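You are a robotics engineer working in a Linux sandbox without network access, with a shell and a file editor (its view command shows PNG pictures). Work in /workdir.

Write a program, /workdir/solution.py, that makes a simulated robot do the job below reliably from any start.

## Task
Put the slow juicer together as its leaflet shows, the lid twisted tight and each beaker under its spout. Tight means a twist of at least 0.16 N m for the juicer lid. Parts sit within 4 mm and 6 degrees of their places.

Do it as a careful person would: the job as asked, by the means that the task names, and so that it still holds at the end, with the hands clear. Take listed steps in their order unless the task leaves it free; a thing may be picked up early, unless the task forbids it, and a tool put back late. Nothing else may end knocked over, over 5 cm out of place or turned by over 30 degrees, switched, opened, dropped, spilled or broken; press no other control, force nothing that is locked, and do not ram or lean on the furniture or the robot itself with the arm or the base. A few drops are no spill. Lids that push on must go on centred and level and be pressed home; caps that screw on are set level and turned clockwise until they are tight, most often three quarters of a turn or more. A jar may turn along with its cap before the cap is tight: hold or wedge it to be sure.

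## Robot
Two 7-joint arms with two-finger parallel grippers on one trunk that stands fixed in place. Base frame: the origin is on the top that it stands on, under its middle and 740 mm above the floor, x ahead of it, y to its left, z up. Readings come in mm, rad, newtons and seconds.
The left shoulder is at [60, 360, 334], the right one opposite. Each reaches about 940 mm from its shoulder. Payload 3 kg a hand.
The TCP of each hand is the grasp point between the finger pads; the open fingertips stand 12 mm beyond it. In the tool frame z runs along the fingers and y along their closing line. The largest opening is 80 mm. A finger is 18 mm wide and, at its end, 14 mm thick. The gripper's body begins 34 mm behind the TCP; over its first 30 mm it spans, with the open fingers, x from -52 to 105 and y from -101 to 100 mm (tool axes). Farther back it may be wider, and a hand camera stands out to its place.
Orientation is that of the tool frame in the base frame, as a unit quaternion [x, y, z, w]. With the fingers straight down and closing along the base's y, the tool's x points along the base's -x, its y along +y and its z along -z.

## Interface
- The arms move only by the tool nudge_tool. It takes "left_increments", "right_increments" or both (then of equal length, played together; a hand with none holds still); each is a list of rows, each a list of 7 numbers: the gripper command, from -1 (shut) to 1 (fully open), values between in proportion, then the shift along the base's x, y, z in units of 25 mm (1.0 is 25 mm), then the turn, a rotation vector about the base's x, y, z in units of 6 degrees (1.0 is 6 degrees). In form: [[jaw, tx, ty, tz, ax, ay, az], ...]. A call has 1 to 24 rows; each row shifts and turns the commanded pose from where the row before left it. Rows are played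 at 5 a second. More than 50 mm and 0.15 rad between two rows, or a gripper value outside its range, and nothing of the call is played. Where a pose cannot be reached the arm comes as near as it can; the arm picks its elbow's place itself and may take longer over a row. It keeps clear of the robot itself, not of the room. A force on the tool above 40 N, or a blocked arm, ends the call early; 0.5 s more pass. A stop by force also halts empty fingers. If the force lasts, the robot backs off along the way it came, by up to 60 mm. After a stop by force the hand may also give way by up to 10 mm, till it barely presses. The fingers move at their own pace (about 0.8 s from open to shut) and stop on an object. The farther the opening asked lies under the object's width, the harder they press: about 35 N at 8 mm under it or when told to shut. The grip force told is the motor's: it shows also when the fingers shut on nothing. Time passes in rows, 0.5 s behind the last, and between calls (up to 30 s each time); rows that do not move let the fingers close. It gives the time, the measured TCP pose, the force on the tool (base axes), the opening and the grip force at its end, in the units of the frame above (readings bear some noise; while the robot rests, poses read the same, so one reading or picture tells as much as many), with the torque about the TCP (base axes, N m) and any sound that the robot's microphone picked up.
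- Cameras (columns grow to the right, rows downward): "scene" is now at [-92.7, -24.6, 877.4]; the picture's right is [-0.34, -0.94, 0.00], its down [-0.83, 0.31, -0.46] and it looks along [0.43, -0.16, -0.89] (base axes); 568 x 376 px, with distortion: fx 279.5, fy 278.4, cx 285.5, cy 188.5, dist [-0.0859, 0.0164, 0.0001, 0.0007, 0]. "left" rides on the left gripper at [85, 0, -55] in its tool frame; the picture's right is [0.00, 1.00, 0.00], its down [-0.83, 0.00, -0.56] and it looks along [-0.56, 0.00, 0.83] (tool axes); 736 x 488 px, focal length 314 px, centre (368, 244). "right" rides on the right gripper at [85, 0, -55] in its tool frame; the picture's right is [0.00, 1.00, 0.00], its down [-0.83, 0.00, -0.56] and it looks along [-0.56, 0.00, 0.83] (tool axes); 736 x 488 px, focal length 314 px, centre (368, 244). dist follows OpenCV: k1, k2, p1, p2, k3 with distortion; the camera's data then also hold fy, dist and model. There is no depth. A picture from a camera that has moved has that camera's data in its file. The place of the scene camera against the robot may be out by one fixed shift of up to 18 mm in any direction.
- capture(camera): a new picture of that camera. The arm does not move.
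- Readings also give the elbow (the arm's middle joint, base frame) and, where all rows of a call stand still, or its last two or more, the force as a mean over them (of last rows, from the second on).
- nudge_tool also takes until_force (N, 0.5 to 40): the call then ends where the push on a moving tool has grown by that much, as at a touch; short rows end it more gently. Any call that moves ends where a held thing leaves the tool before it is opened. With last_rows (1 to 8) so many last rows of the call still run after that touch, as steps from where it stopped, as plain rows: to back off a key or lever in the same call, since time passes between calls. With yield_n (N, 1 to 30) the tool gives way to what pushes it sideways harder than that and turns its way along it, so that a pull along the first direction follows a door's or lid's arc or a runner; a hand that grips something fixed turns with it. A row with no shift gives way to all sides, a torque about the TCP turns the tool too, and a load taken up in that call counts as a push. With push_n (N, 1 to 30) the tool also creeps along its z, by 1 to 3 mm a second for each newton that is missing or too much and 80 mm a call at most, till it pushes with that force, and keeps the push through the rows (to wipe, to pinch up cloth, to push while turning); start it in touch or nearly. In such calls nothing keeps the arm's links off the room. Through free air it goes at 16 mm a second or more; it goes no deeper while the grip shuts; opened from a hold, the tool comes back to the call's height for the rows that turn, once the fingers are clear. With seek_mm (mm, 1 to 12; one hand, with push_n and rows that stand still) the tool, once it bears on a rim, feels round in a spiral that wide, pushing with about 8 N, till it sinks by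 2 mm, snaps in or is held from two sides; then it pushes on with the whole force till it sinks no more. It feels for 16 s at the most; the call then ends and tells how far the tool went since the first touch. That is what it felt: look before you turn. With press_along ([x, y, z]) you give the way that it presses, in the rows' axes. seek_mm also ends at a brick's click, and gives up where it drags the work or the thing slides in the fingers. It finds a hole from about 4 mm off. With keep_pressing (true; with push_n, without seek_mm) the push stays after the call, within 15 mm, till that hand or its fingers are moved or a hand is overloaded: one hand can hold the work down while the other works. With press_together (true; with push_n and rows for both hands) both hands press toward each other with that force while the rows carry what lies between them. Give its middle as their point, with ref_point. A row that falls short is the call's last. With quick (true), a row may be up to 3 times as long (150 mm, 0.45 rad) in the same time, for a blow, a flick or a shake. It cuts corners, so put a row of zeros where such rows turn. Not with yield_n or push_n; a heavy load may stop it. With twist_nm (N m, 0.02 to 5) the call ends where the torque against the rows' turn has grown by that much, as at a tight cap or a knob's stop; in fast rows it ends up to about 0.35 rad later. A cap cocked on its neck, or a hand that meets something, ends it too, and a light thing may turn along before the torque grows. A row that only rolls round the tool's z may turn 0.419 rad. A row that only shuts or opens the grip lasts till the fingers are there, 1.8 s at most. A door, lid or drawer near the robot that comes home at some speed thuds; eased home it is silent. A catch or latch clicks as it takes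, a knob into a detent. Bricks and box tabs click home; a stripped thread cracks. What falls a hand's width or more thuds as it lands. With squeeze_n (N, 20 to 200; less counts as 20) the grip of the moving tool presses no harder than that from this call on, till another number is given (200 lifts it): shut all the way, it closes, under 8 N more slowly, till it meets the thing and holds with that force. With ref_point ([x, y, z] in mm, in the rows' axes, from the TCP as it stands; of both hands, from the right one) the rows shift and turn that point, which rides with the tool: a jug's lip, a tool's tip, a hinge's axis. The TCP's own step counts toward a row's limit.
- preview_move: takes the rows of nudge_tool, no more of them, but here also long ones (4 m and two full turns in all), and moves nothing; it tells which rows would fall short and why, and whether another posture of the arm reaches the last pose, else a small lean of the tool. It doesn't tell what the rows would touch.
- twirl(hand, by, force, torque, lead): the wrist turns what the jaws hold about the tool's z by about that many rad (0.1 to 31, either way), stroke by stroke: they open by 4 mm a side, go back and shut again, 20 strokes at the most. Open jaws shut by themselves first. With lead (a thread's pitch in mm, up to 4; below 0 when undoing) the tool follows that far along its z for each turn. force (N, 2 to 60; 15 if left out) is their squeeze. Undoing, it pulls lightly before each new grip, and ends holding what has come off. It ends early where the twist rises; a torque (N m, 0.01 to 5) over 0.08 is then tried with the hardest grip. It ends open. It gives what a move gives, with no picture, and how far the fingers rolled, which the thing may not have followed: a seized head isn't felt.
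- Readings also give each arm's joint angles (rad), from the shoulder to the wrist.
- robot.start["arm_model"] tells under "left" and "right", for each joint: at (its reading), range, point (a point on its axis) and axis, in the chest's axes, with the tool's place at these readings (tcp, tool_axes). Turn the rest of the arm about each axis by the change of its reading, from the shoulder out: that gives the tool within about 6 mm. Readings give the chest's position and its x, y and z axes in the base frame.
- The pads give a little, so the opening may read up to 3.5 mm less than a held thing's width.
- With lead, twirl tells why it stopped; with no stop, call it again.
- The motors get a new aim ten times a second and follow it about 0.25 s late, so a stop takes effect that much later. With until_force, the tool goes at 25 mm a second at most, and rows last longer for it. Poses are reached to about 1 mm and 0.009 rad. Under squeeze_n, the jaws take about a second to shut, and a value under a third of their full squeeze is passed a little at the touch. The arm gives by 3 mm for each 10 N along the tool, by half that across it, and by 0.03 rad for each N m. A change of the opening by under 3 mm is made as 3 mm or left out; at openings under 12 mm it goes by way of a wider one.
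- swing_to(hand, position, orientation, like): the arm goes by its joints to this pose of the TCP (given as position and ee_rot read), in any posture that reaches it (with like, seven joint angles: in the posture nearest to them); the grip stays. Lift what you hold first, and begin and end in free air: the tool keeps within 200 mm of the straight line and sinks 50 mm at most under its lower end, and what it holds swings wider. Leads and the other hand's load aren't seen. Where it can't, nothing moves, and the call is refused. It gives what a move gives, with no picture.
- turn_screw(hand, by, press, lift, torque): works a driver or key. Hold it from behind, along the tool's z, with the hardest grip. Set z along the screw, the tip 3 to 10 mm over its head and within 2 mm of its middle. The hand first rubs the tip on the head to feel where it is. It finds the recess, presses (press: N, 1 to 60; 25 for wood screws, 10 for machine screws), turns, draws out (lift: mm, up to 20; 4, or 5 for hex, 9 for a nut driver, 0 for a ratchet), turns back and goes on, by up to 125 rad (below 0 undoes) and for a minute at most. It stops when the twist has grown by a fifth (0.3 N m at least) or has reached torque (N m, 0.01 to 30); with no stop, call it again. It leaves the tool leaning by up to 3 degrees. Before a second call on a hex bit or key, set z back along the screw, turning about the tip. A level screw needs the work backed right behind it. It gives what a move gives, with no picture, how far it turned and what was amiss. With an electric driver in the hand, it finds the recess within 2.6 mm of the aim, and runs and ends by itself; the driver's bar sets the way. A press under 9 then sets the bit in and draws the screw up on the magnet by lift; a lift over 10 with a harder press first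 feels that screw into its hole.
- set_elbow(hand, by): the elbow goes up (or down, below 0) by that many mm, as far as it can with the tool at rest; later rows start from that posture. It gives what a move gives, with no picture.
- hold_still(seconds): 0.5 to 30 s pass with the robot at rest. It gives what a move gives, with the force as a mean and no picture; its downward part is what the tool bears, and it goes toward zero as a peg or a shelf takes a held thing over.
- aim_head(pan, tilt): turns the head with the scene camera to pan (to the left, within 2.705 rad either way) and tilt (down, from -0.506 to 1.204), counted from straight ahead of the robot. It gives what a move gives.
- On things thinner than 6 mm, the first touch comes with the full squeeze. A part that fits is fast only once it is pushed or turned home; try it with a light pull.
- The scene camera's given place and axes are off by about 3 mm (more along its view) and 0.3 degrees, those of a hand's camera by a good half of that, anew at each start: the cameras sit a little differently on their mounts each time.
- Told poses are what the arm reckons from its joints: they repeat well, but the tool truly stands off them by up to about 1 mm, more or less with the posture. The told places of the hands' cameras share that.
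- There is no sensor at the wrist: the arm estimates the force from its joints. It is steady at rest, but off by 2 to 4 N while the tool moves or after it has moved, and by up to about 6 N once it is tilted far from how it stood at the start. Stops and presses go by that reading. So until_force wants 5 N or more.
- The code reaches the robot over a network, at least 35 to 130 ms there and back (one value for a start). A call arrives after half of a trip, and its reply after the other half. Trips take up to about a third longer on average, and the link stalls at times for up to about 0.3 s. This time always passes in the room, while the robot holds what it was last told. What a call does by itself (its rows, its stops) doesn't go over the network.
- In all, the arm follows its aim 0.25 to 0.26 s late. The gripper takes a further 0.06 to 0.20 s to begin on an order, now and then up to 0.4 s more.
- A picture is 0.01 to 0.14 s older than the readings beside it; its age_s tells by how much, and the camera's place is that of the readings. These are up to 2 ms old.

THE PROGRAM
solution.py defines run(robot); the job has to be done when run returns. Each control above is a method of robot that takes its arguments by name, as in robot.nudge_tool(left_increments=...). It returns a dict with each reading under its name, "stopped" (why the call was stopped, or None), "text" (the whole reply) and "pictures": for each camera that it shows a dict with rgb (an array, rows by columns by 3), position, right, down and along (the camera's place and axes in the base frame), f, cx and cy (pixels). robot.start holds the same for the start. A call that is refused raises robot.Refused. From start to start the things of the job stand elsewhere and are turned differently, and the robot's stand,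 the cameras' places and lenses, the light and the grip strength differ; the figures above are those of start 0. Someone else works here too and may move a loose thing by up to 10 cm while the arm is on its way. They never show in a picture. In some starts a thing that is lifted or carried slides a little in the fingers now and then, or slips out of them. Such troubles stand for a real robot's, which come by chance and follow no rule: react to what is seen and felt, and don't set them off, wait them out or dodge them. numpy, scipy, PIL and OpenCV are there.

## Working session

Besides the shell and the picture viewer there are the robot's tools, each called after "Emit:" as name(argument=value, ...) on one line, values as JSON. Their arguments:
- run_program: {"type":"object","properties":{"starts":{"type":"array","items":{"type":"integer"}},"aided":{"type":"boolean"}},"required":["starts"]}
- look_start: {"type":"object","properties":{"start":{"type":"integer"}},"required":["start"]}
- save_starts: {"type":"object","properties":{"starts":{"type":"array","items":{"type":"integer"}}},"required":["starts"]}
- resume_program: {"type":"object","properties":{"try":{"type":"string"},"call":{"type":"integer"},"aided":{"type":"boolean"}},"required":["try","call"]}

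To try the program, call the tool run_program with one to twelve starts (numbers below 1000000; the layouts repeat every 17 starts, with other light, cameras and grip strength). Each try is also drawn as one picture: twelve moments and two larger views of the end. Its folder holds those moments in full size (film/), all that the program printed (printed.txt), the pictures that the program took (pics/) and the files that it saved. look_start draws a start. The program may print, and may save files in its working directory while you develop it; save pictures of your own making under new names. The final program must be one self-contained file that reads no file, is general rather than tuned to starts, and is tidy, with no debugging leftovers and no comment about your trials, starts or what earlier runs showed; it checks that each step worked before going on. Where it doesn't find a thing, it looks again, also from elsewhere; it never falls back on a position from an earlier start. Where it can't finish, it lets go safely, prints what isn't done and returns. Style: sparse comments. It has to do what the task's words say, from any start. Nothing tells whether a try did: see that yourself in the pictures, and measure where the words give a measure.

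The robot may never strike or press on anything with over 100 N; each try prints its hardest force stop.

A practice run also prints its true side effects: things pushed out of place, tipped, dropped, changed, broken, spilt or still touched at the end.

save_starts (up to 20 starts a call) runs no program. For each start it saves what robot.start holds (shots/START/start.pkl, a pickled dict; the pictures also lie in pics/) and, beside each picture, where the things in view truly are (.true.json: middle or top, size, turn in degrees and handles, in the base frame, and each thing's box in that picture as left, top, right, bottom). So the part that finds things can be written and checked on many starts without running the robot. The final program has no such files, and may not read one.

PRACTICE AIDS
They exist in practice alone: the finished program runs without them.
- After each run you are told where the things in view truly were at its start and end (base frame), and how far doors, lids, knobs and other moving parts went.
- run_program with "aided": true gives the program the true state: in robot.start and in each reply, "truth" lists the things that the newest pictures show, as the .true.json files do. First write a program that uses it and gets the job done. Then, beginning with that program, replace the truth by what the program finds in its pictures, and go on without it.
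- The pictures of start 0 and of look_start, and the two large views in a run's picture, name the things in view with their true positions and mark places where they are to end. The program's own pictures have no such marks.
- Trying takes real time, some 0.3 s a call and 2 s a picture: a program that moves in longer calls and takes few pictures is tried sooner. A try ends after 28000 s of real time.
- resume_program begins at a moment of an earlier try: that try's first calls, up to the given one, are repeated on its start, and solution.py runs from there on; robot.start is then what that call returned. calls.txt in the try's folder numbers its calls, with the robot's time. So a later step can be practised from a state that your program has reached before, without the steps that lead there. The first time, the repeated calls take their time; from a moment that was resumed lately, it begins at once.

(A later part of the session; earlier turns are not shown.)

```bash
cd /workdir && cat src/a_head.py src/dbg.py src/b_parts.py src/c_kin.py
```

```text
"""Assembles the slow juicer in the order of its leaflet. Lengths are in mm, angles in rad."""
from contextlib import contextmanager, suppress
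from dataclasses import dataclass, field, replace
from itertools import islice, product, takewhile

import cv2
import numpy as np
from scipy import ndimage, optimize
from scipy.spatial.transform import Rotation

DEG = np.pi / 180
UP = np.array([0.0, 0.0, 1.0])
HANDS = ("left", "right")


class Trouble(Exception):
    """A step did not work out."""


class Lost(Trouble):
    """A part has to be looked for anew."""


class Failure(Exception):
    """The job cannot go on."""


def other_hand(hand):
    return HANDS[1 - HANDS.index(hand)]


def rot(axis, angle):
    angle = np.asarray(angle, float)
    i, j = (axis + 1) % 3, (axis + 2) % 3
    m = np.zeros(angle.shape + (3, 3))
    m[..., axis, axis] = 1
    m[..., i, i] = m[..., j, j] = np.cos(angle)
    m[..., j, i] = np.sin(angle)
    m[..., i, j] = -np.sin(angle)
    return m


def turn_of(vector):
    return Rotation.from_rotvec(vector).as_matrix()


def vector_of(turn):
    return Rotation.from_matrix(turn).as_rotvec()


def wrap(angle, period=2 * np.pi):
    return (angle + period / 2) % period - period / 2


def norm(v):
    return np.linalg.norm(v, axis=-1)


def at_height(xy, z):
    return np.array([xy[0], xy[1], z], float)


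def tool_frame(yaw, tilt=0.0):
    """Fingers down, the camera looking toward yaw; a positive tilt raises the camera."""
    return rot(2, yaw) @ np.diag([-1.0, 1.0, -1.0]) @ rot(1, tilt)


@dataclass
class Pose:
    position: np.ndarray
    axes: np.ndarray = field(default_factory=lambda: np.eye(3))

    @property
    def yaw(self):
        return np.arctan2(self.axes[1, 0] - self.axes[0, 1], self.axes[0, 0] + self.axes[1, 1])

    @property
    def lean(self):
        return np.arccos(min(self.axes[2, 2], 1.0))

    @property
    def inverse(self):
        return Pose(-self.position @ self.axes, self.axes.T)

    def __matmul__(self, other):
        return Pose(self.point(other.position), self.axes @ other.axes)

    def point(self, local):
        return self.position + np.asarray(local, float) @ self.axes.T

    def local(self, point):
        return (point - self.position) @ self.axes

    def raised(self, by):
        return Pose(self.position + by * UP, self.axes)


def upright(position, yaw=0.0):
    return Pose(np.array(position, float), rot(2, yaw))


def apart(a, b):
    return norm(a.position - b.position)


import pickle
np.set_printoptions(precision=1, suppress=True, linewidth=200)
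NAMES={'juice beaker':'juice','pulp beaker':'pulp','foam strainer':'strainer','juicing bowl':'bowl','shaft seal':'seal','wiper cage':'cage','sieve cone':'sieve','auger':'auger','juicer lid':'lid','hopper':'hopper','pusher':'pusher','juicer base':'base','juicer leaflet':'leaflet'}
TRUE = {}
PICS = []


def debug(*a):
    with open("debug.txt", "a") as f:
        print(*[round(float(v), 2) if isinstance(v, float) else v for v in a], file=f)


def note_picture(reply, rig, hand):
    PICS.append(1)
    for t in reply.get('truth') or []:
        if t['name'] in NAMES:
            P = upright([*t['centre'][:2], t['centre'][2] - t['size'][2] / 2], t['yaw'] * DEG); P.tilt = t['tilt']
            if 'bowl' in t['name']: P.position = P.point([0, -7.7, 0])
            TRUE[NAMES[t['name']]] = P
    with open('looks.pkl', 'ab') as f:
        pickle.dump({'hand': hand, 'state': {k: v for k, v in rig.state.items() if k.startswith(HANDS)}, 'time': rig.state['time'], 'truth': reply.get('truth')}, f)


def note(tag, part, pose, *more):
    T = TRUE.get(part.name); e = []
    if T and pose:
        e = ['err', pose.position - T.position] + (['yaw', wrap(pose.yaw - T.yaw, part.period) / DEG] if part.period else []) + (['tilt', T.tilt] if T.tilt else [])
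    elif pose: e = [pose.position]
    debug(' ', len(PICS), tag, part.name, *e, *(['lean', pose.lean / DEG] if pose and pose.lean > .005 else []), *more)


def truly(part):
    if part.name in TRUE and 'base' in TRUE:
        P = TRUE['base'].inverse @ TRUE[part.name]
        return 'truly', P.position - part.seat, round(float(P.yaw / DEG), 1)


def debug_stop(control, arguments, reply):
    if reply.get("stopped") and "as much as was as" not in reply["stopped"]:
        debug("STOP", control, {k: v for k, v in arguments.items() if "incr" not in k}, [v[0] for k, v in arguments.items() if "incr" in k], reply["stopped"][:200], reply["time"])


# ---------------------------------------------------------------- the parts
# A part's frame lies at its foot, on its axis. In the base's frame the juice beaker is at +x, the fork at +y.

@dataclass(eq=False)
class Body:
    """A solid of revolution, given by the corners (radius, height) of its section."""
    section: tuple
    opaque: bool = True
    origin: tuple = (0, 0, 0)
    axes: np.ndarray = field(default_factory=lambda: np.eye(3))

    @property
    def centred(self):
        return norm(self.origin[:2]) < 5 and self.axes[2, 2] > 0.9


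@dataclass
class Grip:
    kind: str                   # "across" the part or its wall, "inside" it, "soft" across it, or on a solid "knob"
    height: float               # of the TCP
    width: float                # the opening that holds it
    spare: float                # change of the opening for going round it
    tilts: tuple = (0,)         # leans of the hand, in degrees
    radius: float = 0.0         # of the wall, for a grip on the wall
    release: float = 10.0       # change of the opening for letting go
    slack: float = 4.0          # how far the opening may differ from the width

    def fits(self, opening):
        return abs(opening - self.width) < min(self.slack, self.width * 0.6)

    def opening(self, releasing=False):
        spare = min(self.release, self.spare) if releasing else self.spare
        return float(np.clip(self.width + (-spare if self.kind == "inside" else spare), 0, 80))


@dataclass(eq=False)
class Part:
    name: str
    bodies: tuple
    posts: tuple                # upright cylinders (x, y, radius, top) that cover it
    patch: tuple                # a ring (colour, radius, height) that shows from above
    seat: tuple = (0, 0, 0)     # its place in the base's frame
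    grips: tuple = ()           # the first is for seating it; the others only fetch it from a tight spot
    lines: tuple = ()           # straight edges
    host: str = "base"          # the part that centres it
    marks: tuple = ()           # (colour, point, point): strips that tell its turn
    period: float = 0.0         # turn after which it looks the same; 0 for a round part
    fallen: tuple = ()          # (lean in degrees, height of its foot's middle, grips); without grips it can't rest so
    lying: Pose = None          # while it lies: how its own frame sits in the level one that the pose gives
    pose: Pose = None           # where it stands, if that is known

    @property
    def radius(self):
        return max(np.hypot(x, y) + r for x, y, r, _ in self.posts)

    @property
    def height(self):
        return max(top for *_, top in self.posts)

    @property
    def on_side(self):
        return bool(self.lying and self.period)

    def assume(self, shape):
        vars(self).update(vars(shape), pose=self.pose)

    def standing_posts(self):
        return [(*self.pose.point((x, y, 0))[:2], r, self.pose.position[2] + top) for x, y, r, top in self.posts]


def hoop(inner, outer, low, high):
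    return Body(((inner, low), (outer, low), (outer, high), (inner, high), (inner, low)))


def mirrored(line):
    return tuple(np.array(line, float) * (x, y, 1) for x in (1, -1) for y in (1, -1))


def juicer_parts():
    """The base, then the parts in the order of the leaflet."""
    some, wide = (0, 15, -15), (0, 15, -15, 30, -30, 45, -45)
    from_top, from_foot = (-45, -52, -38, 62, -70, -88, 88), (-88, 88, -110, 110, 130)
    beaker = ((88, 27.2, (Grip("across", 63, 58.5, 21, from_top), Grip("across", 35, 56, 23, from_foot))),
              (180, 78, (Grip("across", 65, 56, 23, (-38, -45)),)))
    return {part.name: part for part in (
        Part("base",
             (Body(((65.8, 7), (66, 69.5), (59.6, 99.8), (14.6, 99.5), (14.2, 114), (0, 114))),),
             ((0, 0, 67, 100), (0, 0, 16, 134), (0, 69, 13, 123), (95, 0, 52, 10), (-95, 0, 52, 10)),
             ("red", 40, 100),
             lines=mirrored(((25, 77.1, 7), (112, 56.6, 7))) + mirrored(((141.5, 0, 7), (141.5, 22, 7))),
             marks=tuple(("black", *line) for x in (1, -1)
                         for line in (((8 * x, 70, 104), (8 * x, 70, 119)), ((95 * x, 0, 7), (135 * x, 0, 7)))),
             period=2 * np.pi),
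        Part("juice",
             (Body(((27.2, 1), (29.8, 76.3), (26.8, 76.3), (24.3, 4.4)), False),),
             ((0, 0, 30, 76),), ("glass", 14, 4), (102, 0, 7),
             (Grip("across", 62, 58.5, 21, wide), Grip("across", 72, 3, 20, wide, 28.2)), fallen=beaker),
        Part("pulp",
             (Body(((0, 1), (27.1, 1.5), (29.7, 80.3), (26.7, 80.3), (24.6, 4), (0, 4))),),
             ((0, 0, 30, 80),), ("black", 18, 80.3), (-102, 0, 7),
             (Grip("across", 66, 58.5, 21, wide), Grip("across", 76, 3, 20, wide, 28.2)), fallen=beaker),
        Part("strainer",
             (Body(((20, 1), (23, 16), (29.7, 16.6), (29.7, 24), (22.1, 24), (22.5, 16))),),
             ((0, 0, 30, 24),), ("orange", 26, 24), (102, 0, 67),
             (Grip("across", 28, 58.8, 21, some), Grip("across", 26, 7.6, 14, wide, 26)), host="juice",
             fallen=((78, 37, ()), (180, 24, (Grip("across", 25, 42, 30, (-32, -28), release=30, slack=6),)))),
        Part("bowl",
             (Body(((16.4, 1), (57.6, 0.6), (57.6, 50), (54.7, 50.2), (55, 4), (16.5, 4)), False),
              Body(((10, 58), (10, 96)), True, (0, 0, 13), rot(1, -np.pi / 2)),
              Body(((7, 58), (7, 96)), True, (0, 0, 13), rot(1, np.pi / 2))),
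             ((0, 0, 59, 50), (0, 67, 9, 30), (81, 0, 20, 26), (-81, 0, 20, 26)),
             ("grey", 35, 4), (0, 0, 100), (Grip("across", 41, 3.2, 24, some, 56.2), Grip("across", 44, 3.2, 24, wide, 56.2)),
             lines=tuple(line for x in (4, -4) for line in (((x, 58, 29.7), (x, 73, 29.7)), ((x, 73, 1), (x, 73, 29.7)))),
             marks=(("black", (-72, 0, 13), (-96, 0, 13)), ("orange", (0, 64, 25), (0, 73, 25))), period=2 * np.pi),
        Part("seal",
             (hoop(16.8, 24.7, 0.4, 9),),
             ((0, 0, 25, 9),), ("orange", 21, 9), (0, 0, 104),
             (Grip("soft", 13.5, 49.4, 19, release=6), Grip("across", 14, 7, 10, wide, 20.7))),
        Part("cage",
             (hoop(48.4, 52.1, 46.6, 58), hoop(48.6, 52, 0.2, 8)),
             ((0, 0, 53, 58),), ("grey", 50.2, 58), (0, 0, 104),
             (Grip("inside", 58, 70.5, 22, some), Grip("across", 58, 3.7, 22, wide, 50.2)),
             lines=mirrored(((5, 50, 10), (5, 50, 45))) + mirrored(((50, 5, 10), (50, 5, 45))),
             marks=(("orange", (0, 50, 12), (0, 50, 42)), ("orange", (0, -50, 12), (0, -50, 42))), period=np.pi, host="bowl"),
        Part("sieve",
             (Body(((26.5, 0.5), (31.7, 0.5), (31.3, 10.5), (43, 60), (45.1, 60.5), (45.2, 69.8), (41, 70), (40.9, 60.2),
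                    (27.5, 10.3), (26.5, 0.5))),),
             ((0, 0, 46, 70),), ("black", 43, 70), (0, 0, 104),
             (Grip("inside", 69, 53.5, 22, some), Grip("across", 71, 4.2, 22, wide, 43.1)), host="seal",
             fallen=((76.5, 30.7, (Grip("inside", 69, 53.5, 22, (-35, -28, -45, 45)), Grip("across", 14, 64, 16, (-95, 110, 125)))),
                     (180, 70, (Grip("across", 70, 63.5, 16, (-38, -45)),)))),
        Part("auger",
             (Body(((0, 0), (19.7, 0), (20.9, 52.1), (11.8, 60.1), (11.9, 74.1), (0, 74))),),
             ((0, 0, 28, 60), (0, 0, 13, 74)), ("brown", 7, 74), (0, 0, 114),
             (Grip("knob", 73, 23.4, 28), Grip("knob", 73, 23.4, 28, wide)),
             fallen=((83, 21.5, (Grip("knob", 73, 23.4, 28, from_top), Grip("across", 35, 48, 30, from_foot, slack=11))),)),
        Part("lid",
             (Body(((0, 0), (61.4, 0.5), (61.7, 13.9), (56, 14), (58.7, 52.4), (19, 52.4), (19, 50.7))),
              Body(((21.9, 53), (21.9, 91.7), (18.9, 92.2), (18.9, 53)), False)),
             ((0, 0, 62, 53), (0, 0, 22, 92)), ("grey", 42, 52.4), (0, 0, 140),
             (Grip("across", 77, 42.6, 28), Grip("across", 77, 42.6, 28, wide)), host="bowl"),
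        Part("hopper",
             (Body(((22.9, 0.4), (26, 0.4), (26, 16), (41.7, 36), (38.7, 36.4), (25.3, 19.1), (19, 18.5), (19.4, 16.5),
                    (22.9, 16), (22.9, 0.4))),),
             ((0, 0, 42, 36),), ("black", 39, 35), (0, 0, 216),
             (Grip("inside", 22, 8.8, 9, some), Grip("inside", 22, 8.8, 9, (30, -30))), host="lid",
             fallen=((66, 23.6, (Grip("inside", 22, 8.8, 9, (-12, -20, -30, 30)), Grip("across", 14, 52, 24, (100, 115)))),
                     (82, 36.5, ()), (180, 36, (Grip("across", 38, 52, 24, (-34, -30)),)))),
        Part("pusher",
             (Body(((0, 0), (17.1, 1.6), (17.2, 46), (22.9, 46.3), (22.9, 49.4), (11.7, 51.9), (11.7, 69), (15.6, 70),
                    (15.6, 80.9), (0, 82))),),
             ((0, 0, 23, 52), (0, 0, 16, 82)), ("red", 8, 82), (0, 0, 190),
             (Grip("knob", 78, 29.2, 28, wide),), host="lid",
             fallen=((82.6, 16.8, (Grip("knob", 78, 29.2, 28, from_top), Grip("across", 32, 34.4, 30, from_foot))),)))}


def squashed(part, direction, share):
    """A soft part as it looks between the fingers."""
    axes = np.eye(3) - (1 - share) * np.outer(direction, direction)
    return replace(part, bodies=tuple(replace(body, axes=axes) for body in part.bodies))


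def toppled(part, lean, height, grips):
    """A part upside down, or on its side with its top toward +x."""
    axes = rot(1, lean * DEG)
    if lean == 180:
        colour, radius, level = part.patch
        lying = Pose(part.height * UP, axes)
        return replace(part, bodies=tuple(replace(body, section=tuple((r, part.height - h) for r, h in body.section))
                                          for body in part.bodies),
                       patch=(colour, radius, part.height - level), lying=lying,
                       grips=(*grips, replace(grips[0], tilts=(0, 15, -15))))
    lying = Pose(at_height(-part.height / 2 * axes[:, 2], height), axes)
    middles = lying.point(np.outer((0.25, 0.5, 0.75), part.height * UP))
    return replace(part, bodies=tuple(replace(body, origin=lying.position, axes=axes) for body in part.bodies),
                   posts=tuple((x, 0, part.radius + 2, z + part.radius) for x, _, z in middles),
                   period=2 * np.pi, grips=grips, lying=lying)


def opaque(part):
    return replace(part, bodies=tuple(replace(body, opaque=True) for body in part.bodies))


def bulk(part):
    """A part as the full cylinders that cover it."""
    return replace(part, bodies=tuple(Body(((0, 0), (r, 0), (r, top), (0, top)), True, (x, y, 0))
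                                      for x, y, r, top in part.posts))


def joined(base, fitted):
    """The base and what is fitted to it (poses in its frame) as one part."""
    bodies, patch = [], base.patch
    for part, pose in fitted.items():
        for body in part.bodies:
            origin = pose.point(body.origin)
            if body.axes[2, 2] > 0.9:
                bodies.append(Body(tuple((r, h + origin[2]) for r, h in body.section), body.opaque, origin * (1, 1, 0)))
            else:
                bodies.append(Body(body.section, body.opaque, origin, pose.axes @ body.axes))
        colour, radius, height = part.patch
        if not any(part.seat[:2]) and radius > 30:
            patch = colour, radius, height + part.seat[2]
    return replace(base, bodies=tuple(bodies), patch=patch, posts=base.posts + ((0, 0, 1, patch[2]),))


# ---------------------------------------------------------------- arm model
# The left arm is the mirror image of the right one.

MIRROR = {"left": np.array([1.0, -1.0, 1.0]), "right": np.ones(3)}
SHOULDER = np.array([60.0, -360.0, 334.0])
UPPER_ARM = np.array([82.5, 0.0, 316.0])
FOREARM = np.array([-82.5, 0.0, 384.0])
WRIST = np.array([-88.0, 0.0, 207.0])
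JOINT_AXES = (2, 1, 2, 1, 2, 1, 2)
JOINT_LOW = np.array([-2.862, -1.727, -2.862, 0.105, -2.862, -0.575, -3.647])
JOINT_HIGH = np.array([2.862, 1.727, 2.862, 3.036, 2.862, 3.124, 2.076])
PARKED = np.array([0.0, -0.48, 0.0, 1.65, 0.0, 1.97, 0.0])

# Spheres (link, x, y, z, radius) round the links.
LINKS = np.array([
    (0, 0, 0, -290, 78), (0, -70, 0, -290, 85), (0, 0, 0, -225, 68), (0, 0, 0, -165, 62),
    (1, 0, -10, -110, 62), (1, 0, -50, -50, 58), (1, 0, -75, 0, 58), (1, 0, -25, 0, 58),
    (2, 0, 25, 0, 58), (2, 0, 75, 0, 58), (2, 0, 50, 55, 58), (2, 0, 10, 115, 60), (2, 0, 0, 170, 60),
    (3, 0, 0, 220, 60), (3, 25, 25, 270, 56), (3, 82, 60, 316, 54), (3, 82, 20, 316, 54),
    (4, 0, -20, 0, 54), (4, 0, -60, 0, 54), (4, -55, -30, 50, 54), (4, -82, 0, 100, 58),
    (5, 0, 0, -225, 56), (5, 0, 45, -175, 44), (5, 0, 80, -125, 34), (5, 0, 88, -70, 38),
    (5, 0, 80, 0, 50), (5, 0, 30, 0, 50),
    (6, 0, 0, 0, 50), (6, -88, 0, -40, 47), (6, -88, 0, 10, 47),
    (7, 0, 0, -135, 47), (7, 0, 55, -125, 32), (7, 0, -55, -125, 32)], float)
PALM = np.array([(x, y, -51, 17) for x in (-11, 11) for y in np.linspace(-84, 84, 8)]
                + [(0, y, -80, 30) for y in np.linspace(-72, 72, 5)]
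                + [(-38, 0, -62, 19), (90, 0, -62, 23), (55, 0, -88, 16)], float)
MAST = np.array([(0, 0, 50, 62), (10, 0, 120, 55)]
                + [(-20 - 100 * t, 0, 170 + 640 * t, 32) for t in np.linspace(0, 1, 14)]
                + [(-110, 0, 880, 90)], float)
ARM_FEET = ((60.0, 360.0, 106.0, 143.0), (60.0, -360.0, 106.0, 143.0))
ROBOT_FEET = ((60.0, 360.0, 90.0, 143.0), (60.0, -360.0, 90.0, 143.0), (0.0, 0.0, 62.0, 100.0))
CAMERA = Pose(np.array([85.0, 0.0, -55.0]), np.array([(0, 1, 0), (-0.829, 0, -0.559), (-0.559, 0, 0.829)]).T)
# Convex pieces of a finger, as corners (distance from its pad, tool z).
FINGER = (((-2, 14), (15, 14), (17, -6), (-2, -8)), ((2, -6), (17, -6), (29, -24), (28, -40), (12, -40), (12, -20)))


def frames(hand, q):
    """Origins and axes of the eight link frames for postures q (n by 7); the last is the tool's."""
    axes, origin = np.tile(np.eye(3), (len(q), 1, 1)), np.tile(SHOULDER, (len(q), 1))
    all_axes, origins = [axes], [origin]
    for i, axis in enumerate(JOINT_AXES):
        if i in (3, 4, 6):
            origin = origin + axes @ {3: UPPER_ARM, 4: FOREARM, 6: WRIST}[i]
        axes = axes @ rot(axis, q[:, i])
        all_axes.append(axes)
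        origins.append(origin)
    m = MIRROR[hand]
    return np.stack(origins, 1) * m, np.stack(all_axes, 1) * np.outer(m, m)


def tool_pose(hand, q):
    origins, axes = frames(hand, np.atleast_2d(q))
    return Pose(origins[0, 7], axes[0, 7])


def postures(hand, tool, samples=48):
    """Postures that reach a tool pose, sampled along the last joint."""
    m = MIRROR[hand]
    q7 = np.linspace(JOINT_LOW[6], JOINT_HIGH[6], samples)
    r6 = tool.axes * np.outer(m, m) @ rot(2, -q7)
    reach = tool.position * m - r6 @ WRIST - SHOULDER
    l1, l2 = norm(UPPER_ARM), norm(FOREARM)
    found = []
    with np.errstate(invalid="ignore"):
        q4 = (np.arccos((norm(reach) ** 2 - l1 ** 2 - l2 ** 2) / (2 * l1 * l2))
              + np.arcsin(UPPER_ARM[0] / l1) - np.arcsin(FOREARM[0] / l2))
        v = rot(1, -q4) @ UPPER_ARM + FOREARM
        w = np.einsum("nij,ni->nj", r6, reach)
        for flip in (1, -1):
            q6 = flip * np.arccos(v[:, 2] / np.hypot(w[:, 0], w[:, 2])) - np.arctan2(w[:, 0], w[:, 2])
            q6 = wrap(q6 - 1.5) + 1.5
            u = np.einsum("nij,nj->ni", rot(1, q6), w)
            q5 = wrap(np.arctan2(v[:, 1], v[:, 0]) - np.arctan2(u[:, 1], u[:, 0]))
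            r3 = r6 @ rot(1, -q6) @ rot(2, -q5) @ rot(1, -q4)
            for s in (1, -1):
                found.append(np.stack([np.arctan2(s * r3[:, 1, 2], s * r3[:, 0, 2]), s * np.arccos(r3[:, 2, 2]),
                                       np.arctan2(s * r3[:, 2, 1], -s * r3[:, 2, 0]), q4, q5, q6, q7], 1))
        q = np.vstack(found)
        return q[joint_room(q) > 0]


def joint_room(q):
    return np.minimum(q - JOINT_LOW, JOINT_HIGH - q).min(-1)


def follow(hand, q, shift, steps):
    """Postures (steps by n by 7) along a straight tool move made with the least joint motion."""
    start, aim_axes = (f[:, 7] for f in frames(hand, q))
    signs = np.where(np.array(JOINT_AXES) == 2, MIRROR[hand][1], 1.0)
    path = []
    for t in np.linspace(0, 1, steps + 1)[1:]:
        aim = start + t * shift
        for _ in range(3):
            origins, axes = frames(hand, q)
            spin = np.stack([axes[:, i + 1, :, a] for i, a in enumerate(JOINT_AXES)], 1) * signs[:, None]
            jacobian = np.concatenate([np.cross(spin, origins[:, 7:] - origins[:, 1:]) / 1000, spin], 2)
            twist = np.cross(axes[:, 7], aim_axes, axis=1).sum(2) / 2
            error = np.concatenate([(aim - origins[:, 7]) / 1000, twist], 1)
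            square = jacobian.transpose(0, 2, 1) @ jacobian + 1e-4 * np.eye(6)
            q = q + (jacobian @ np.linalg.solve(square, error[..., None]))[..., 0]
        lost = norm(frames(hand, q)[0][:, 7] - aim) > 2
        path.append(np.where(lost[:, None], JOINT_HIGH + 1, q))


def awkwardness(hand, q):
    """Low for an upright elbow and joints far from their ends."""
    elbow = frames(hand, q)[0][:, 4]
    stretch = np.clip(0.9 - q[:, 3], 0, None)
    ends = (0.03 / np.clip(np.minimum(q - JOINT_LOW, JOINT_HIGH - q), 0.03, None)).sum(1)
    highest = SHOULDER[2] + norm(UPPER_ARM) * np.cos(np.hypot(q[:, 1], 0.25))
    return (0.25 * np.abs(q[:, [0, 2, 4]]).sum(1) + 0.15 * np.abs(q[:, 0] - q[:, 2]) + ends + 4 * stretch
            + np.clip(highest - elbow[:, 2], 0, None) / 100)


def link_spheres(hand, q):
    origins, axes = frames(hand, q)
    link = LINKS[:, 0].astype(int)
    return origins[:, link] + np.einsum("nkij,kj->nki", axes[:, link], LINKS[:, 1:4] * MIRROR[hand]), LINKS[:, 4]


def posture_gap(hand, a, b):
    """How far apart the arm stands in two postures, from the elbow on."""
    spheres = link_spheres(hand, np.array([a, b]))[0][:, LINKS[:, 0] >= 3]
    return norm(spheres[0] - spheres[1]).max()


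def finger_spheres(opening):
    shape = [(-4, 7, 6, 6), (4, 7, 6, 6), (0, 7, -3, 9), (0, 17, -22, 11)]
    return np.array([(x, s * (opening / 2 + y), z, r) for x, y, z, r in shape for s in (1, -1)], float)


def sphere_gap(a, ra, b, rb):
    square = (a ** 2).sum(-1)[..., :, None] + (b ** 2).sum(-1)[..., None, :] - 2 * a @ np.swapaxes(b, -1, -2)
    return (np.sqrt(np.maximum(square, 0)) - ra[:, None] - rb).min((-1, -2))


def placed_spheres(pose, spheres):
    return np.column_stack([pose.point(spheres[:, :3]), spheres[:, 3]])


def lowest(spheres):
    return (spheres[:, 2] - spheres[:, 3]).min()


def arm_spheres(hand, q):
    hand_spheres = placed_spheres(tool_pose(hand, q), np.vstack([PALM, finger_spheres(80)]))
    centres, radii = link_spheres(hand, q[None])
    return np.vstack([np.column_stack([centres[0], radii]), hand_spheres])


@dataclass
class Room:
    """The walls, the table's left edge and the leaflets (right end, left end, foot)."""
    front: float = 735.0
    side: float = -535.0
    edge: float = 685.0
    leaflets: tuple = ((-2000.0, 2000.0, 515.0),)

    def gap(self, centres, radii):
        x, y, z = np.moveaxis(centres, -1, 0)
        gap = np.minimum(self.front - x, y - self.side) - 6
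        for right, left, foot in self.leaflets:
            face = 0.81 * (foot - x) + 0.586 * z
            gap = np.minimum(gap, np.maximum.reduce([face, right - y, y - left, z - 268]) - 4)
        return (gap - radii).min(-1)

    def has_place(self, points):
        """Where on the table a part's middle can be."""
        spots, none = points[..., None, :] * (1, 1, 0), np.zeros(1)
        return (self.gap(spots, none) > 0) & (post_gap(spots + UP, none, ROBOT_FEET) > 0)


def post_gap(centres, radii, posts):
    """Free distance of spheres from upright cylinders (x, y, radius, top)."""
    gap = np.full(centres.shape[:-1], 1000.0)
    for x, y, radius, top in posts:
        out, over = np.hypot(centres[..., 0] - x, centres[..., 1] - y) - radius, centres[..., 2] - top
        gap = np.minimum(gap, np.hypot(out.clip(0), over.clip(0)) + np.maximum(out, over).clip(None, 0))
    return (gap - radii).min(-1)


def clearance(room, hand, q, other_q, tips, posts, touched=()):
    """Free distance of each posture from the room, the posts and the robot.

    tips: spheres in the tool frame round the fingers and their load; only they may come near the touched posts.
    """
    links, link_radii = link_spheres(hand, q)
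    origins, axes = frames(hand, q)
    tool = np.vstack([PALM, tips])
    centres = np.concatenate([links, origins[:, 7:] + tool[:, :3] @ axes[:, 7].transpose(0, 2, 1)], 1)
    link = np.concatenate([LINKS[:, 0], np.full(len(PALM), 8), np.full(len(tips), 9)])
    radii = np.concatenate([link_radii, tool[:, 3]])
    wider = radii + 8 * (link < 8)
    fixed = np.vstack([arm_spheres(other_hand(hand), other_q), MAST])

    def between(a, b):
        return sphere_gap(centres[:, a], radii[a], centres[:, b], radii[b]) - 4

    moving = link >= 2
    body = moving & (link < 9)
    return np.minimum.reduce([
        room.gap(centres[:, moving], wider[moving]),
        post_gap(centres[:, moving], wider[moving], posts),
        post_gap(centres[:, body], wider[body], touched) + 2,
        post_gap(centres[:, body], radii[body], ARM_FEET),
        (centres[:, body, 2] - wider[body]).min(1),
        sphere_gap(centres[:, moving], radii[moving], fixed[:, :3], fixed[:, 3]) - 13,
        between(link >= 5, link <= 2), between(link >= 8, link == 3)])
```

```bash
cd /workdir && cat src/d_rig.py src/g_find.py; cat dev/t_mc3.py dev/t_mc2.py src/x_topple.py
```

```text
# ---------------------------------------------------------------- moving

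NOTHING = np.zeros((0, 4))
LAST_STRETCH = 45.0
# Swings stay above every loose part, wherever it may have been moved to.
BLANKET = (300.0, 0.0, 3000.0, 100.0)


class Rig:
    """The robot's controls, with planning round what is known of the room."""

    def __init__(self, robot, parts):
        self.robot, self.parts = robot, parts
        self.state = robot.start
        self.room = Room()
        self.jaw = {hand: 80.0 for hand in HANDS}
        self.load = {hand: NOTHING for hand in HANDS}
        self.aim = {hand: self.pose(hand) for hand in HANDS}
        self.failed = []
        self.random = np.random.default_rng(0)

    def read(self, hand, name):
        return np.array(self.state[f"{hand}_{name}"], float)

    def pose(self, hand):
        return Pose(self.read(hand, "position"), Rotation.from_quat(self.read(hand, "ee_rot")).as_matrix())

    def joints(self, hand):
        return self.read(hand, "joint angles")

    def call(self, control, **arguments):
        reply = getattr(self.robot, control)(**arguments)
        if "left_position" in reply:
            self.state = reply
            debug_stop(control, arguments, reply)
        return reply

    def rows(self, hand, start, goal, step, turn_step=0.14):
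        shift, turn = goal.position - start.position, vector_of(goal.axes @ start.axes.T)
        count = int(max(1, np.ceil(norm(shift) / step), np.ceil(norm(turn) / turn_step)))
        return [[float(v) for v in (self.jaw[hand] / 40 - 1, *(shift / count / 25), *(turn / count / (6 * DEG)))]] * count

    def in_reach(self, hand, *goals):
        """Whether the robot can move the tool straight from one pose to the next."""
        rows = [row for a, b in zip((self.aim[hand], *goals), goals) for row in self.rows(hand, a, b, 25)]
        return f"{hand} hand would fall short" not in self.robot.preview_move(**{f"{hand}_increments": rows[:24]})

    def glide(self, hand, goal, step=40.0, turn_step=0.14, **options):
        """Moves the tool in a straight line. Returns why it stopped early, or None."""
        rows = self.rows(hand, self.aim[hand], goal, step, turn_step)
        for done in range(0, len(rows), 24):
            stopped = self.call("nudge_tool", **{f"{hand}_increments": rows[done:done + 24]}, **options)["stopped"]
            if stopped:
                break
        now = self.pose(hand)
        astray = norm(now.position - goal.position) > 6 or norm(vector_of(now.axes @ goal.axes.T)) > 0.05
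        self.aim[hand] = now if stopped or astray or "push_n" in options else goal
        return stopped

    def lift(self, hand, by, **options):
        return self.glide(hand, self.aim[hand].raised(by), **options)

    def set_jaws(self, hand, opening, squeeze=200):
        self.jaw[hand] = float(np.clip(opening, 0, 80))
        self.glide(hand, self.aim[hand], squeeze_n=squeeze)
        return float(self.read(hand, "opening"))

    def posts(self, parts):
        return [post for part in parts if part.pose for post in part.standing_posts()]

    def free(self, hand, q):
        """Free distance of postures on a swing."""
        tips = np.vstack([finger_spheres(self.read(hand, "opening")), self.load[hand]])
        posts = [BLANKET] + [post for post in self.posts(self.parts) if post[3] > BLANKET[3]]
        gap = clearance(self.room, hand, q, self.joints(other_hand(hand)), tips, posts)
        return np.where(joint_room(q) > 0.015, gap, -100.0)

    def passable(self, hand, a, b):
        """Whether a plain swing of the joints from a to b is clear and stays near the straight line."""
        t = np.linspace(0, 1, int(np.abs(b - a).max() / 0.05) + 3)[:, None]
        q = a + t * (b - a)
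        origins, axes = frames(hand, q)
        tcp = origins[:, 7]
        if norm(tcp - tcp[0] - t * (tcp[-1] - tcp[0])).max() > 170 or tcp[:, 2].min() < min(tcp[[0, -1], 2]) - 35:
            return False
        if axes[:, 7, 2, 2].max() > max(-0.4, axes[[0, -1], 7, 2, 2].max() + 0.15):
            return False
        gap = self.free(hand, q)
        ramp = 30 * np.abs(b - a).max()
        needed = np.minimum(20, np.minimum(gap[0] - 2 + ramp * t[:, 0], gap[-1] - 2 + ramp * (1 - t[:, 0])))
        return bool((gap >= needed).all())

    def route(self, hand, start, goal):
        """Postures to swing through, found with two growing trees."""
        if self.passable(hand, start, goal):
            return [goal]
        trees = [[[start]], [[goal]]]
        ceiling = max(tool_pose(hand, q).position[2] for q in (start, goal)) + (30 if len(self.load[hand]) else 1000)
        for attempt in range(900):
            start_or_goal = (start, goal)[attempt % 2]
            between = start + self.random.random() * (goal - start) if attempt % 3 else start_or_goal
            q = between + self.random.random() * 0.7 * (PARKED - between) + self.random.normal(0, 0.1 + attempt / 800, 7)
            if self.free(hand, q[None])[0] < 21 or tool_pose(hand, q).position[2] > ceiling + attempt / 2:
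                continue
            joined = []
            for tree in trees:
                near = sorted(tree, key=lambda path: norm(path[-1] - q) + 0.5 * len(path))[:3]
                path = next((path for path in near if self.passable(hand, path[-1], q)), None)
                if path:
                    tree.append(path + [q])
                    joined.append(path)
            if len(joined) == 2:
                return joined[0][1:] + [q] + joined[1][::-1]
        return None

    def swing(self, hand, start, goal, longest=1.4):
        """Swings along one leg of a route, in pieces so short that the robot seeks no way of its own."""
        tool, middle = tool_pose(hand, goal), (start + goal) / 2
        length = max(np.abs(goal - start).max(), norm(vector_of(tool.axes @ tool_pose(hand, start).axes.T)))
        loaded = len(self.load[hand]) > 0
        if length > min(longest, 0.35 if loaded else 0.5 if min(start[5], goal[5]) < 0.35 else np.inf):
            return self.swing(hand, start, middle, longest) and self.swing(hand, middle, goal, longest)
        # A load goes at a slow pace wherever the elbow has room to stray; the swing then only restores the posture.
        if loaded and self.room.gap(*link_spheres(hand, np.array([start, goal]))).min() > 60:
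            stopped = self.glide(hand, tool, step=18, turn_step=0.08)
            if stopped:
                raise Trouble(f"the {hand} arm {stopped}")
        try:
            reply = self.call("swing_to", hand=hand, position=tool.position.tolist(), like=goal.tolist(),
                              orientation=Rotation.from_matrix(tool.axes).as_quat().tolist())
        except self.robot.Refused:
            debug("refused", hand, start, goal, tool.position)
            return length > 0.2 and self.swing(hand, start, goal, length * 0.7)
        self.aim[hand] = self.pose(hand) if reply["stopped"] else tool
        if reply["stopped"]:
            debug("swing stopped", hand, start.tolist(), goal.tolist(), self.joints(hand).tolist())
            raise Trouble(f"a swing of the {hand} arm {reply['stopped']}")
        if posture_gap(hand, self.joints(hand), goal) > 25:
            debug("posture differs", hand, goal, self.joints(hand))
        return posture_gap(hand, self.joints(hand), goal) < 50

    def travel(self, hand, goal):
        """Goes to a posture. Returns whether the arm got there."""
        for _ in range(3):
            route = self.route(hand, self.joints(hand), goal)
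            if route is None:
                debug("no route", hand, self.joints(hand), goal)
                return False
            if all(self.swing(hand, self.joints(hand), q) for q in route):
                return True
        return False

    def comfortable(self, hand, tool):
        """The free postures for a tool pose, the most comfortable first."""
        q = postures(hand, tool)
        q = q[joint_room(q) > 0.05]
        if len(q):
            q = q[self.free(hand, q) > 15]
        return q[np.argsort(awkwardness(hand, q) + 0.1 * norm(q - self.joints(hand)))] if len(q) else q

    def reach(self, hand, tool):
        return any(self.travel(hand, q) for q in self.comfortable(hand, tool)[:2])

    def enter(self, way):
        """Goes to the top of a way down. Returns whether the way can be taken from there."""
        if self.travel(way.hand, way.top) and self.in_reach(way.hand, way.bend, way.tool.raised(-3)):
            return True
        debug("way barred", way.hand, way.tool.position)
        self.failed.append((way.hand, way.tool))
        return False

    def distrust(self, hand, tool):
        """How often a way to about this tool pose has failed."""
        return sum(apart(tried, tool) < 25 and norm(vector_of(tried.axes @ tool.axes.T)) < 0.45
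                   for which, tried in self.failed if which == hand)

    def rise_clear(self, hand):
        """Raises a hand straight up, till it and its load are over what stands round them."""
        tool = self.pose(hand)
        bottom = lowest(placed_spheres(tool, np.vstack([(0, 0, 0, 15), self.load[hand]])))
        tops = [top for x, y, radius, top in self.posts(self.parts) if norm(tool.position[:2] - (x, y)) < radius + 110]
        rise = max(tops + [BLANKET[3]]) + 25 - bottom
        if rise > 10:
            self.lift(hand, rise, step=15)

    def park(self, hand):
        """Takes an arm to its rest; where no swing leads there, from higher up and with the tool more upright."""
        for _ in range(3):
            if posture_gap(hand, self.joints(hand), PARKED) < 50 or self.travel(hand, PARKED):
                return
            tool = self.pose(hand).raised(50)
            self.glide(hand, Pose(tool.position, turn_of(0.3 * np.cross(UP, tool.axes[:, 2])) @ tool.axes), until_force=10)
        raise Trouble(f"the {hand} arm found no way to its rest")


# ---------------------------------------------------------------- finding

LEAFLET = Part("leaflet", (), ((0, 0, 210, 265),), None, period=2 * np.pi,
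               lines=(((-95, -210, 2), (-95, 210, 2)), ((95, -210, 264), (95, 210, 264)),
                      ((-95, -210, 2), (95, -210, 264)), ((-95, 210, 2), (95, 210, 264))))
TABLE_WIDTH = 1220.0


def learn_wood(views):
    grid = flat_grid((100, -500), (500, 400), 8)
    views[0].lens.wood = np.median(np.vstack([view.tone(grid)[view.sees(grid)] for view in views]), 0) * (1, 1, 0)


def measure_room(views, room):
    """Finds the walls, where the wood ends, and the leaflet."""
    grid = flat_grid((100, -1000), (900, 800), 4)
    x, y = grid[0, :, 0], grid[:, 0, 1]
    wood = np.any([view.shows("wood", grid) & view.sees(grid) for view in views], 0)
    across = ndimage.uniform_filter1d(wood[:, x < 500].mean(1), int(TABLE_WIDTH / 4), mode="constant")
    room.side = y[across.argmax()] - TABLE_WIDTH / 2
    room.edge = room.side + TABLE_WIDTH
    on_table = (y > room.side) & (y < room.edge)
    room.front = x[np.cumsum(wood[on_table].mean(0) - 0.3).argmax()]
    bare = ndimage.uniform_filter1d(wood[:, (x > room.front - 170) & (x < room.front - 60)].mean(1) + ~on_table, 105)
    spot = np.array([room.front - 115, y[bare.argmin()], 0])
    pose, _ = max((best_shift(views, LEAFLET, Pose(spot, rot(2, yaw * DEG)), 24) for yaw in range(-3, 4)),
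                  key=lambda found: found[1])
    right, left = pose.point(LEAFLET.lines[0])
    room.leaflets = [(right[1] - 6, left[1] + 6, min(right[0], left[0])), (room.edge, 3000.0, room.front - 215)]


def merit(views, part, pose, others=()):
    """Near 1 where a part stands plainly at that pose, under 0.25 where it doesn't."""
    colour, radius, height = part.patch
    tint = colouring(views, colour, pose.point(circle(radius, height, 3)[:, :3]))
    return agreement(views, part, pose, others=others, turned=False)[0][0] * (0.4 + tint)


def presence(view, part, pose, others):
    """How well the edges of one view follow the part's outline, 0 if little of it shows."""
    score, share = agreement([view], part, pose, others=others)
    return score[0] * (share + 0.1) / max(share, 0.15)


def belied(views, part, pose, others):
    """Whether a view that should show the part plainly does not."""
    return any(agreement([view], part, pose, others=others)[1] > 0.5 and presence(view, part, pose, others) < 0.2
               for view in views)


def overlaps(part, pose, other, other_pose):
    return norm((pose.position - other_pose.position)[:2]) < 0.8 * (part.posts[0][2] + other.posts[0][2])


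def on_its_side(views, part, room, low, high, others):
    """The best fitting pose of a lying part where its colour shows and nothing else stands, or None."""
    def tint(points):
        seen = [visible(view, points, others) for view in views]
        return sum(view.shows(part.patch[0], points) & mask for view, mask in zip(views, seen)) / (sum(seen) + 0.3)

    def vacant(points):
        posts = [post for other in others for post in other.standing_posts()]
        return (post_gap(points[..., None, :] * (1, 1, 0), np.zeros(1), posts) > 2) & room.has_place(points)

    def plausible(pose):
        axis = (pose @ part.lying).point(np.outer(np.linspace(0.1, 0.9, 12), part.height * UP))
        ring = (pose @ part.lying).point(circle(*part.patch[1:], 5)[:, :3])
        return (max(tint(axis).mean(), tint(ring).mean()) > 0.4
                and agreement(views, part, pose, others=others)[1] > 0.45 * len(views)
                and vacant(axis).all())

    grid = flat_grid(low, high, 5, part.height / 2)
    coloured = tint(grid.reshape(-1, 3)).reshape(grid.shape[:2])
    score = blur(coloured, 3) - blur(coloured, 9)
    peaks = (score == ndimage.maximum_filter(score, 9)) & (score > 0.1) & vacant(grid)
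    poses = []
    for spot in grid[peaks][np.argsort(-score[peaks])[:6]] * (1, 1, 0):
        pose, _ = max((best_shift(views, part, upright(spot, yaw * DEG), 0.65 * part.radius, others)
                       for yaw in range(0, 360, 8)), key=lambda found: found[1])
        poses += [fit(views, [part], [pose @ upright((0, 0, 0), yaw)], others=others)[0] for yaw in (0, np.pi)]
    return max(filter(plausible, poses), key=lambda pose: agreement(views, part, pose, others=others)[0][0], default=None)


def identify(views, parts, room, low, high, standing, others=()):
    """Poses on the table for those of the parts that show between low and high, beside what is known to stand."""
    offers = []
    for part in parts:
        for spot in likely_spots(views, part, room, low, high, 7):
            pose, _ = best_shift(views, part, Pose(spot), 7.5, others, turned=False)
            offers.append((merit(views, part, pose, others), part, pose))
    found, taken = {}, [(part, part.pose) for part in standing]
    for score, part, pose in sorted(offers, key=lambda offer: -offer[0] * offer[1].posts[0][2] ** 0.3):
        if score > 0.3 and part not in found and not any(overlaps(part, pose, *other) for other in taken):
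            found[part] = best_turn(views, part, pose, others)
            taken.append((part, pose))
    return found
import sys; _m=__name__; __name__='lib'
exec(open('/workdir/dev/t_mc.py').read().replace("_main=__name__","_main='lib'")); __name__=_m
for name in sys.argv[1].split(','):
    for s in range(17):
        for seed in range(2):
            rig,parts,part,g=scenario(s,name,seed,1)
            if all_takes(rig,part,part.pose,part.grips): continue
            t=time.time(); w=plan_push(rig,part)
            print(name,s,part.pose.position[:2],w and (w.hand,w.stretch,round(w.cost,1),round(np.degrees(np.arcsin(w.tool.axes[2,0])))),'%.0fs'%(time.time()-t),flush=True)
import sys; _m=__name__; __name__='lib'
exec(open('/workdir/dev/t_mc.py').read().replace("_main=__name__","_main='lib'")); __name__=_m
IM=[]
for name in sys.argv[1].split(','):
    for s in range(17):
        for seed in range(2):
            rig,parts,part,g=scenario(s,name,seed,1)
            if all_takes(rig,part,part.pose,part.grips): continue
            im=np.full((250,250,3),255,np.uint8); c=part.pose.position
            px=lambda p:(int(125-(p[1]-c[1])/2),int(125-(p[0]-c[0])/2))
            for x,y,r,t in rig.posts(p for p in parts.values() if p is not part)+list(ROBOT_FEET): cv2.circle(im,px((x,y)),int(r/2),(int(255-min(t,255)),)*3,1+int(t>70))
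            R_=rig.room; cv2.line(im,px((R_.front,-2000)),px((R_.front,2000)),(255,0,0)); cv2.line(im,px((-2000,R_.side)),px((2000,R_.side)),(255,0,0))
            for a,b,f in R_.leaflets: cv2.rectangle(im,px((f,a)),px((f+200,b)),(0,160,0))
            P=part.pose@part.lying; cv2.arrowedLine(im,px(P.position),px(P.point((0,0,part.height))),(255,0,255),2)
            cv2.putText(im,f'{name} {s} {c[0]:.0f},{c[1]:.0f}',(3,12),0,.45,(0,0,200)); cv2.rectangle(im,(0,0),(249,249),(0,0,0)); IM.append(im)
from PIL import Image
while len(IM)%6: IM.append(IM[0]*0)
Image.fromarray(np.vstack([np.hstack(IM[i:i+6]) for i in range(0,len(IM),6)])).save('/tmp/show.png')


def topple(job, part, R):
    rig, scene = job.rig, job.scene
    for _ in range(3):
        takes = best_first(p for g in part.grips for tilt in (-15, 0) for hand in HANDS for p in ways_to_take(rig, part, part.pose, hand, g, tilt * DEG)[:1])
        takes = [t for t in takes if t[0].grip is part.grips[0]] or takes
        grasp, take = takes[0]
        try:
            job.grip(part, Plan(grasp, take)); break
        except Trouble:
            pass
    job.rise(take)
    hand = take.hand
    spots = open_spots(rig, part)[:8]
    for spot in spots[R.integers(2):] + spots:
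        ways = ways_to_table(rig, hand, grasp, spot)
        if ways: break
    there, way = ways[R.integers(len(ways)) // 2]
    rig.enter(way)
    tool = rig.aim[hand]
    angle = {'strainer': R.choice([70, 85]), 'hopper': R.choice([35, 45, 55]), 'sieve': R.choice([45, 55])}.get(part.name, 70)
    rig.glide(hand, Pose(at_height(tool.position, R.uniform(110, 190) if part.name in ('strainer', 'hopper', 'sieve') else 90), tool.axes @ rot(1, angle * DEG)), until_force=10)
    rig.set_jaws(hand, 0 if grasp.grip.kind == 'inside' else 80)
    rig.glide(hand, Pose(rig.aim[hand].position, tool.axes))
    rig.call('hold_still', seconds=1.5)
    job.put_out_of_hand(part, spot[0])
    rig.lift(hand, 100)
    T = [t for c in (hand, 'scene') for t in rig.robot.capture(camera=c)['truth'] if NAMES.get(t['name']) == part.name]
    debug('TOPPLED', part.name, len(PICS), angle, [(t['centre'], t['tilt']) for t in T[:1]])
    if T and T[0]['tilt'] < 20:
        part.pose = upright((*T[0]['centre'][:2], 0))
        return False
    return True


_move = Job.move
DONE = set()
WANT = ('juice', 'sieve', 'pusher')


class Done(Exception):
    pass


def move(job, part, tolerance):
    if part.name in WANT and part.name not in DONE:
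        DONE.add(part.name)
        try:
            any(topple(job, part, np.random.default_rng(int(job.rig.state['time'] * 10))) for _ in range(4))
        except Exception as e:
            debug('harness', part.name, repr(e))
        if part not in job.scene.carried:
            raise Lost('toppled by the harness')
        raise Trouble('harness')
    if not part.lying:
        raise Done
    return _move(job, part, tolerance)


Job.move = move


def run(robot):
    job = Job(robot)
    job.scene.survey()
    for name in WANT:
        part = job.parts[name]
        part.host = 'base'
        for shape in job.scene.shapes[part]: shape.host = 'base'
        try:
            job.install(part)
        except Done:
            note('RECOVERED', part, part.pose, job.rig.state['time'])
        except (Failure, Trouble) as e:
            debug('FAILED', name, e)
            for hand in HANDS: job.rig.rise_clear(hand)
    job.withdraw()
```

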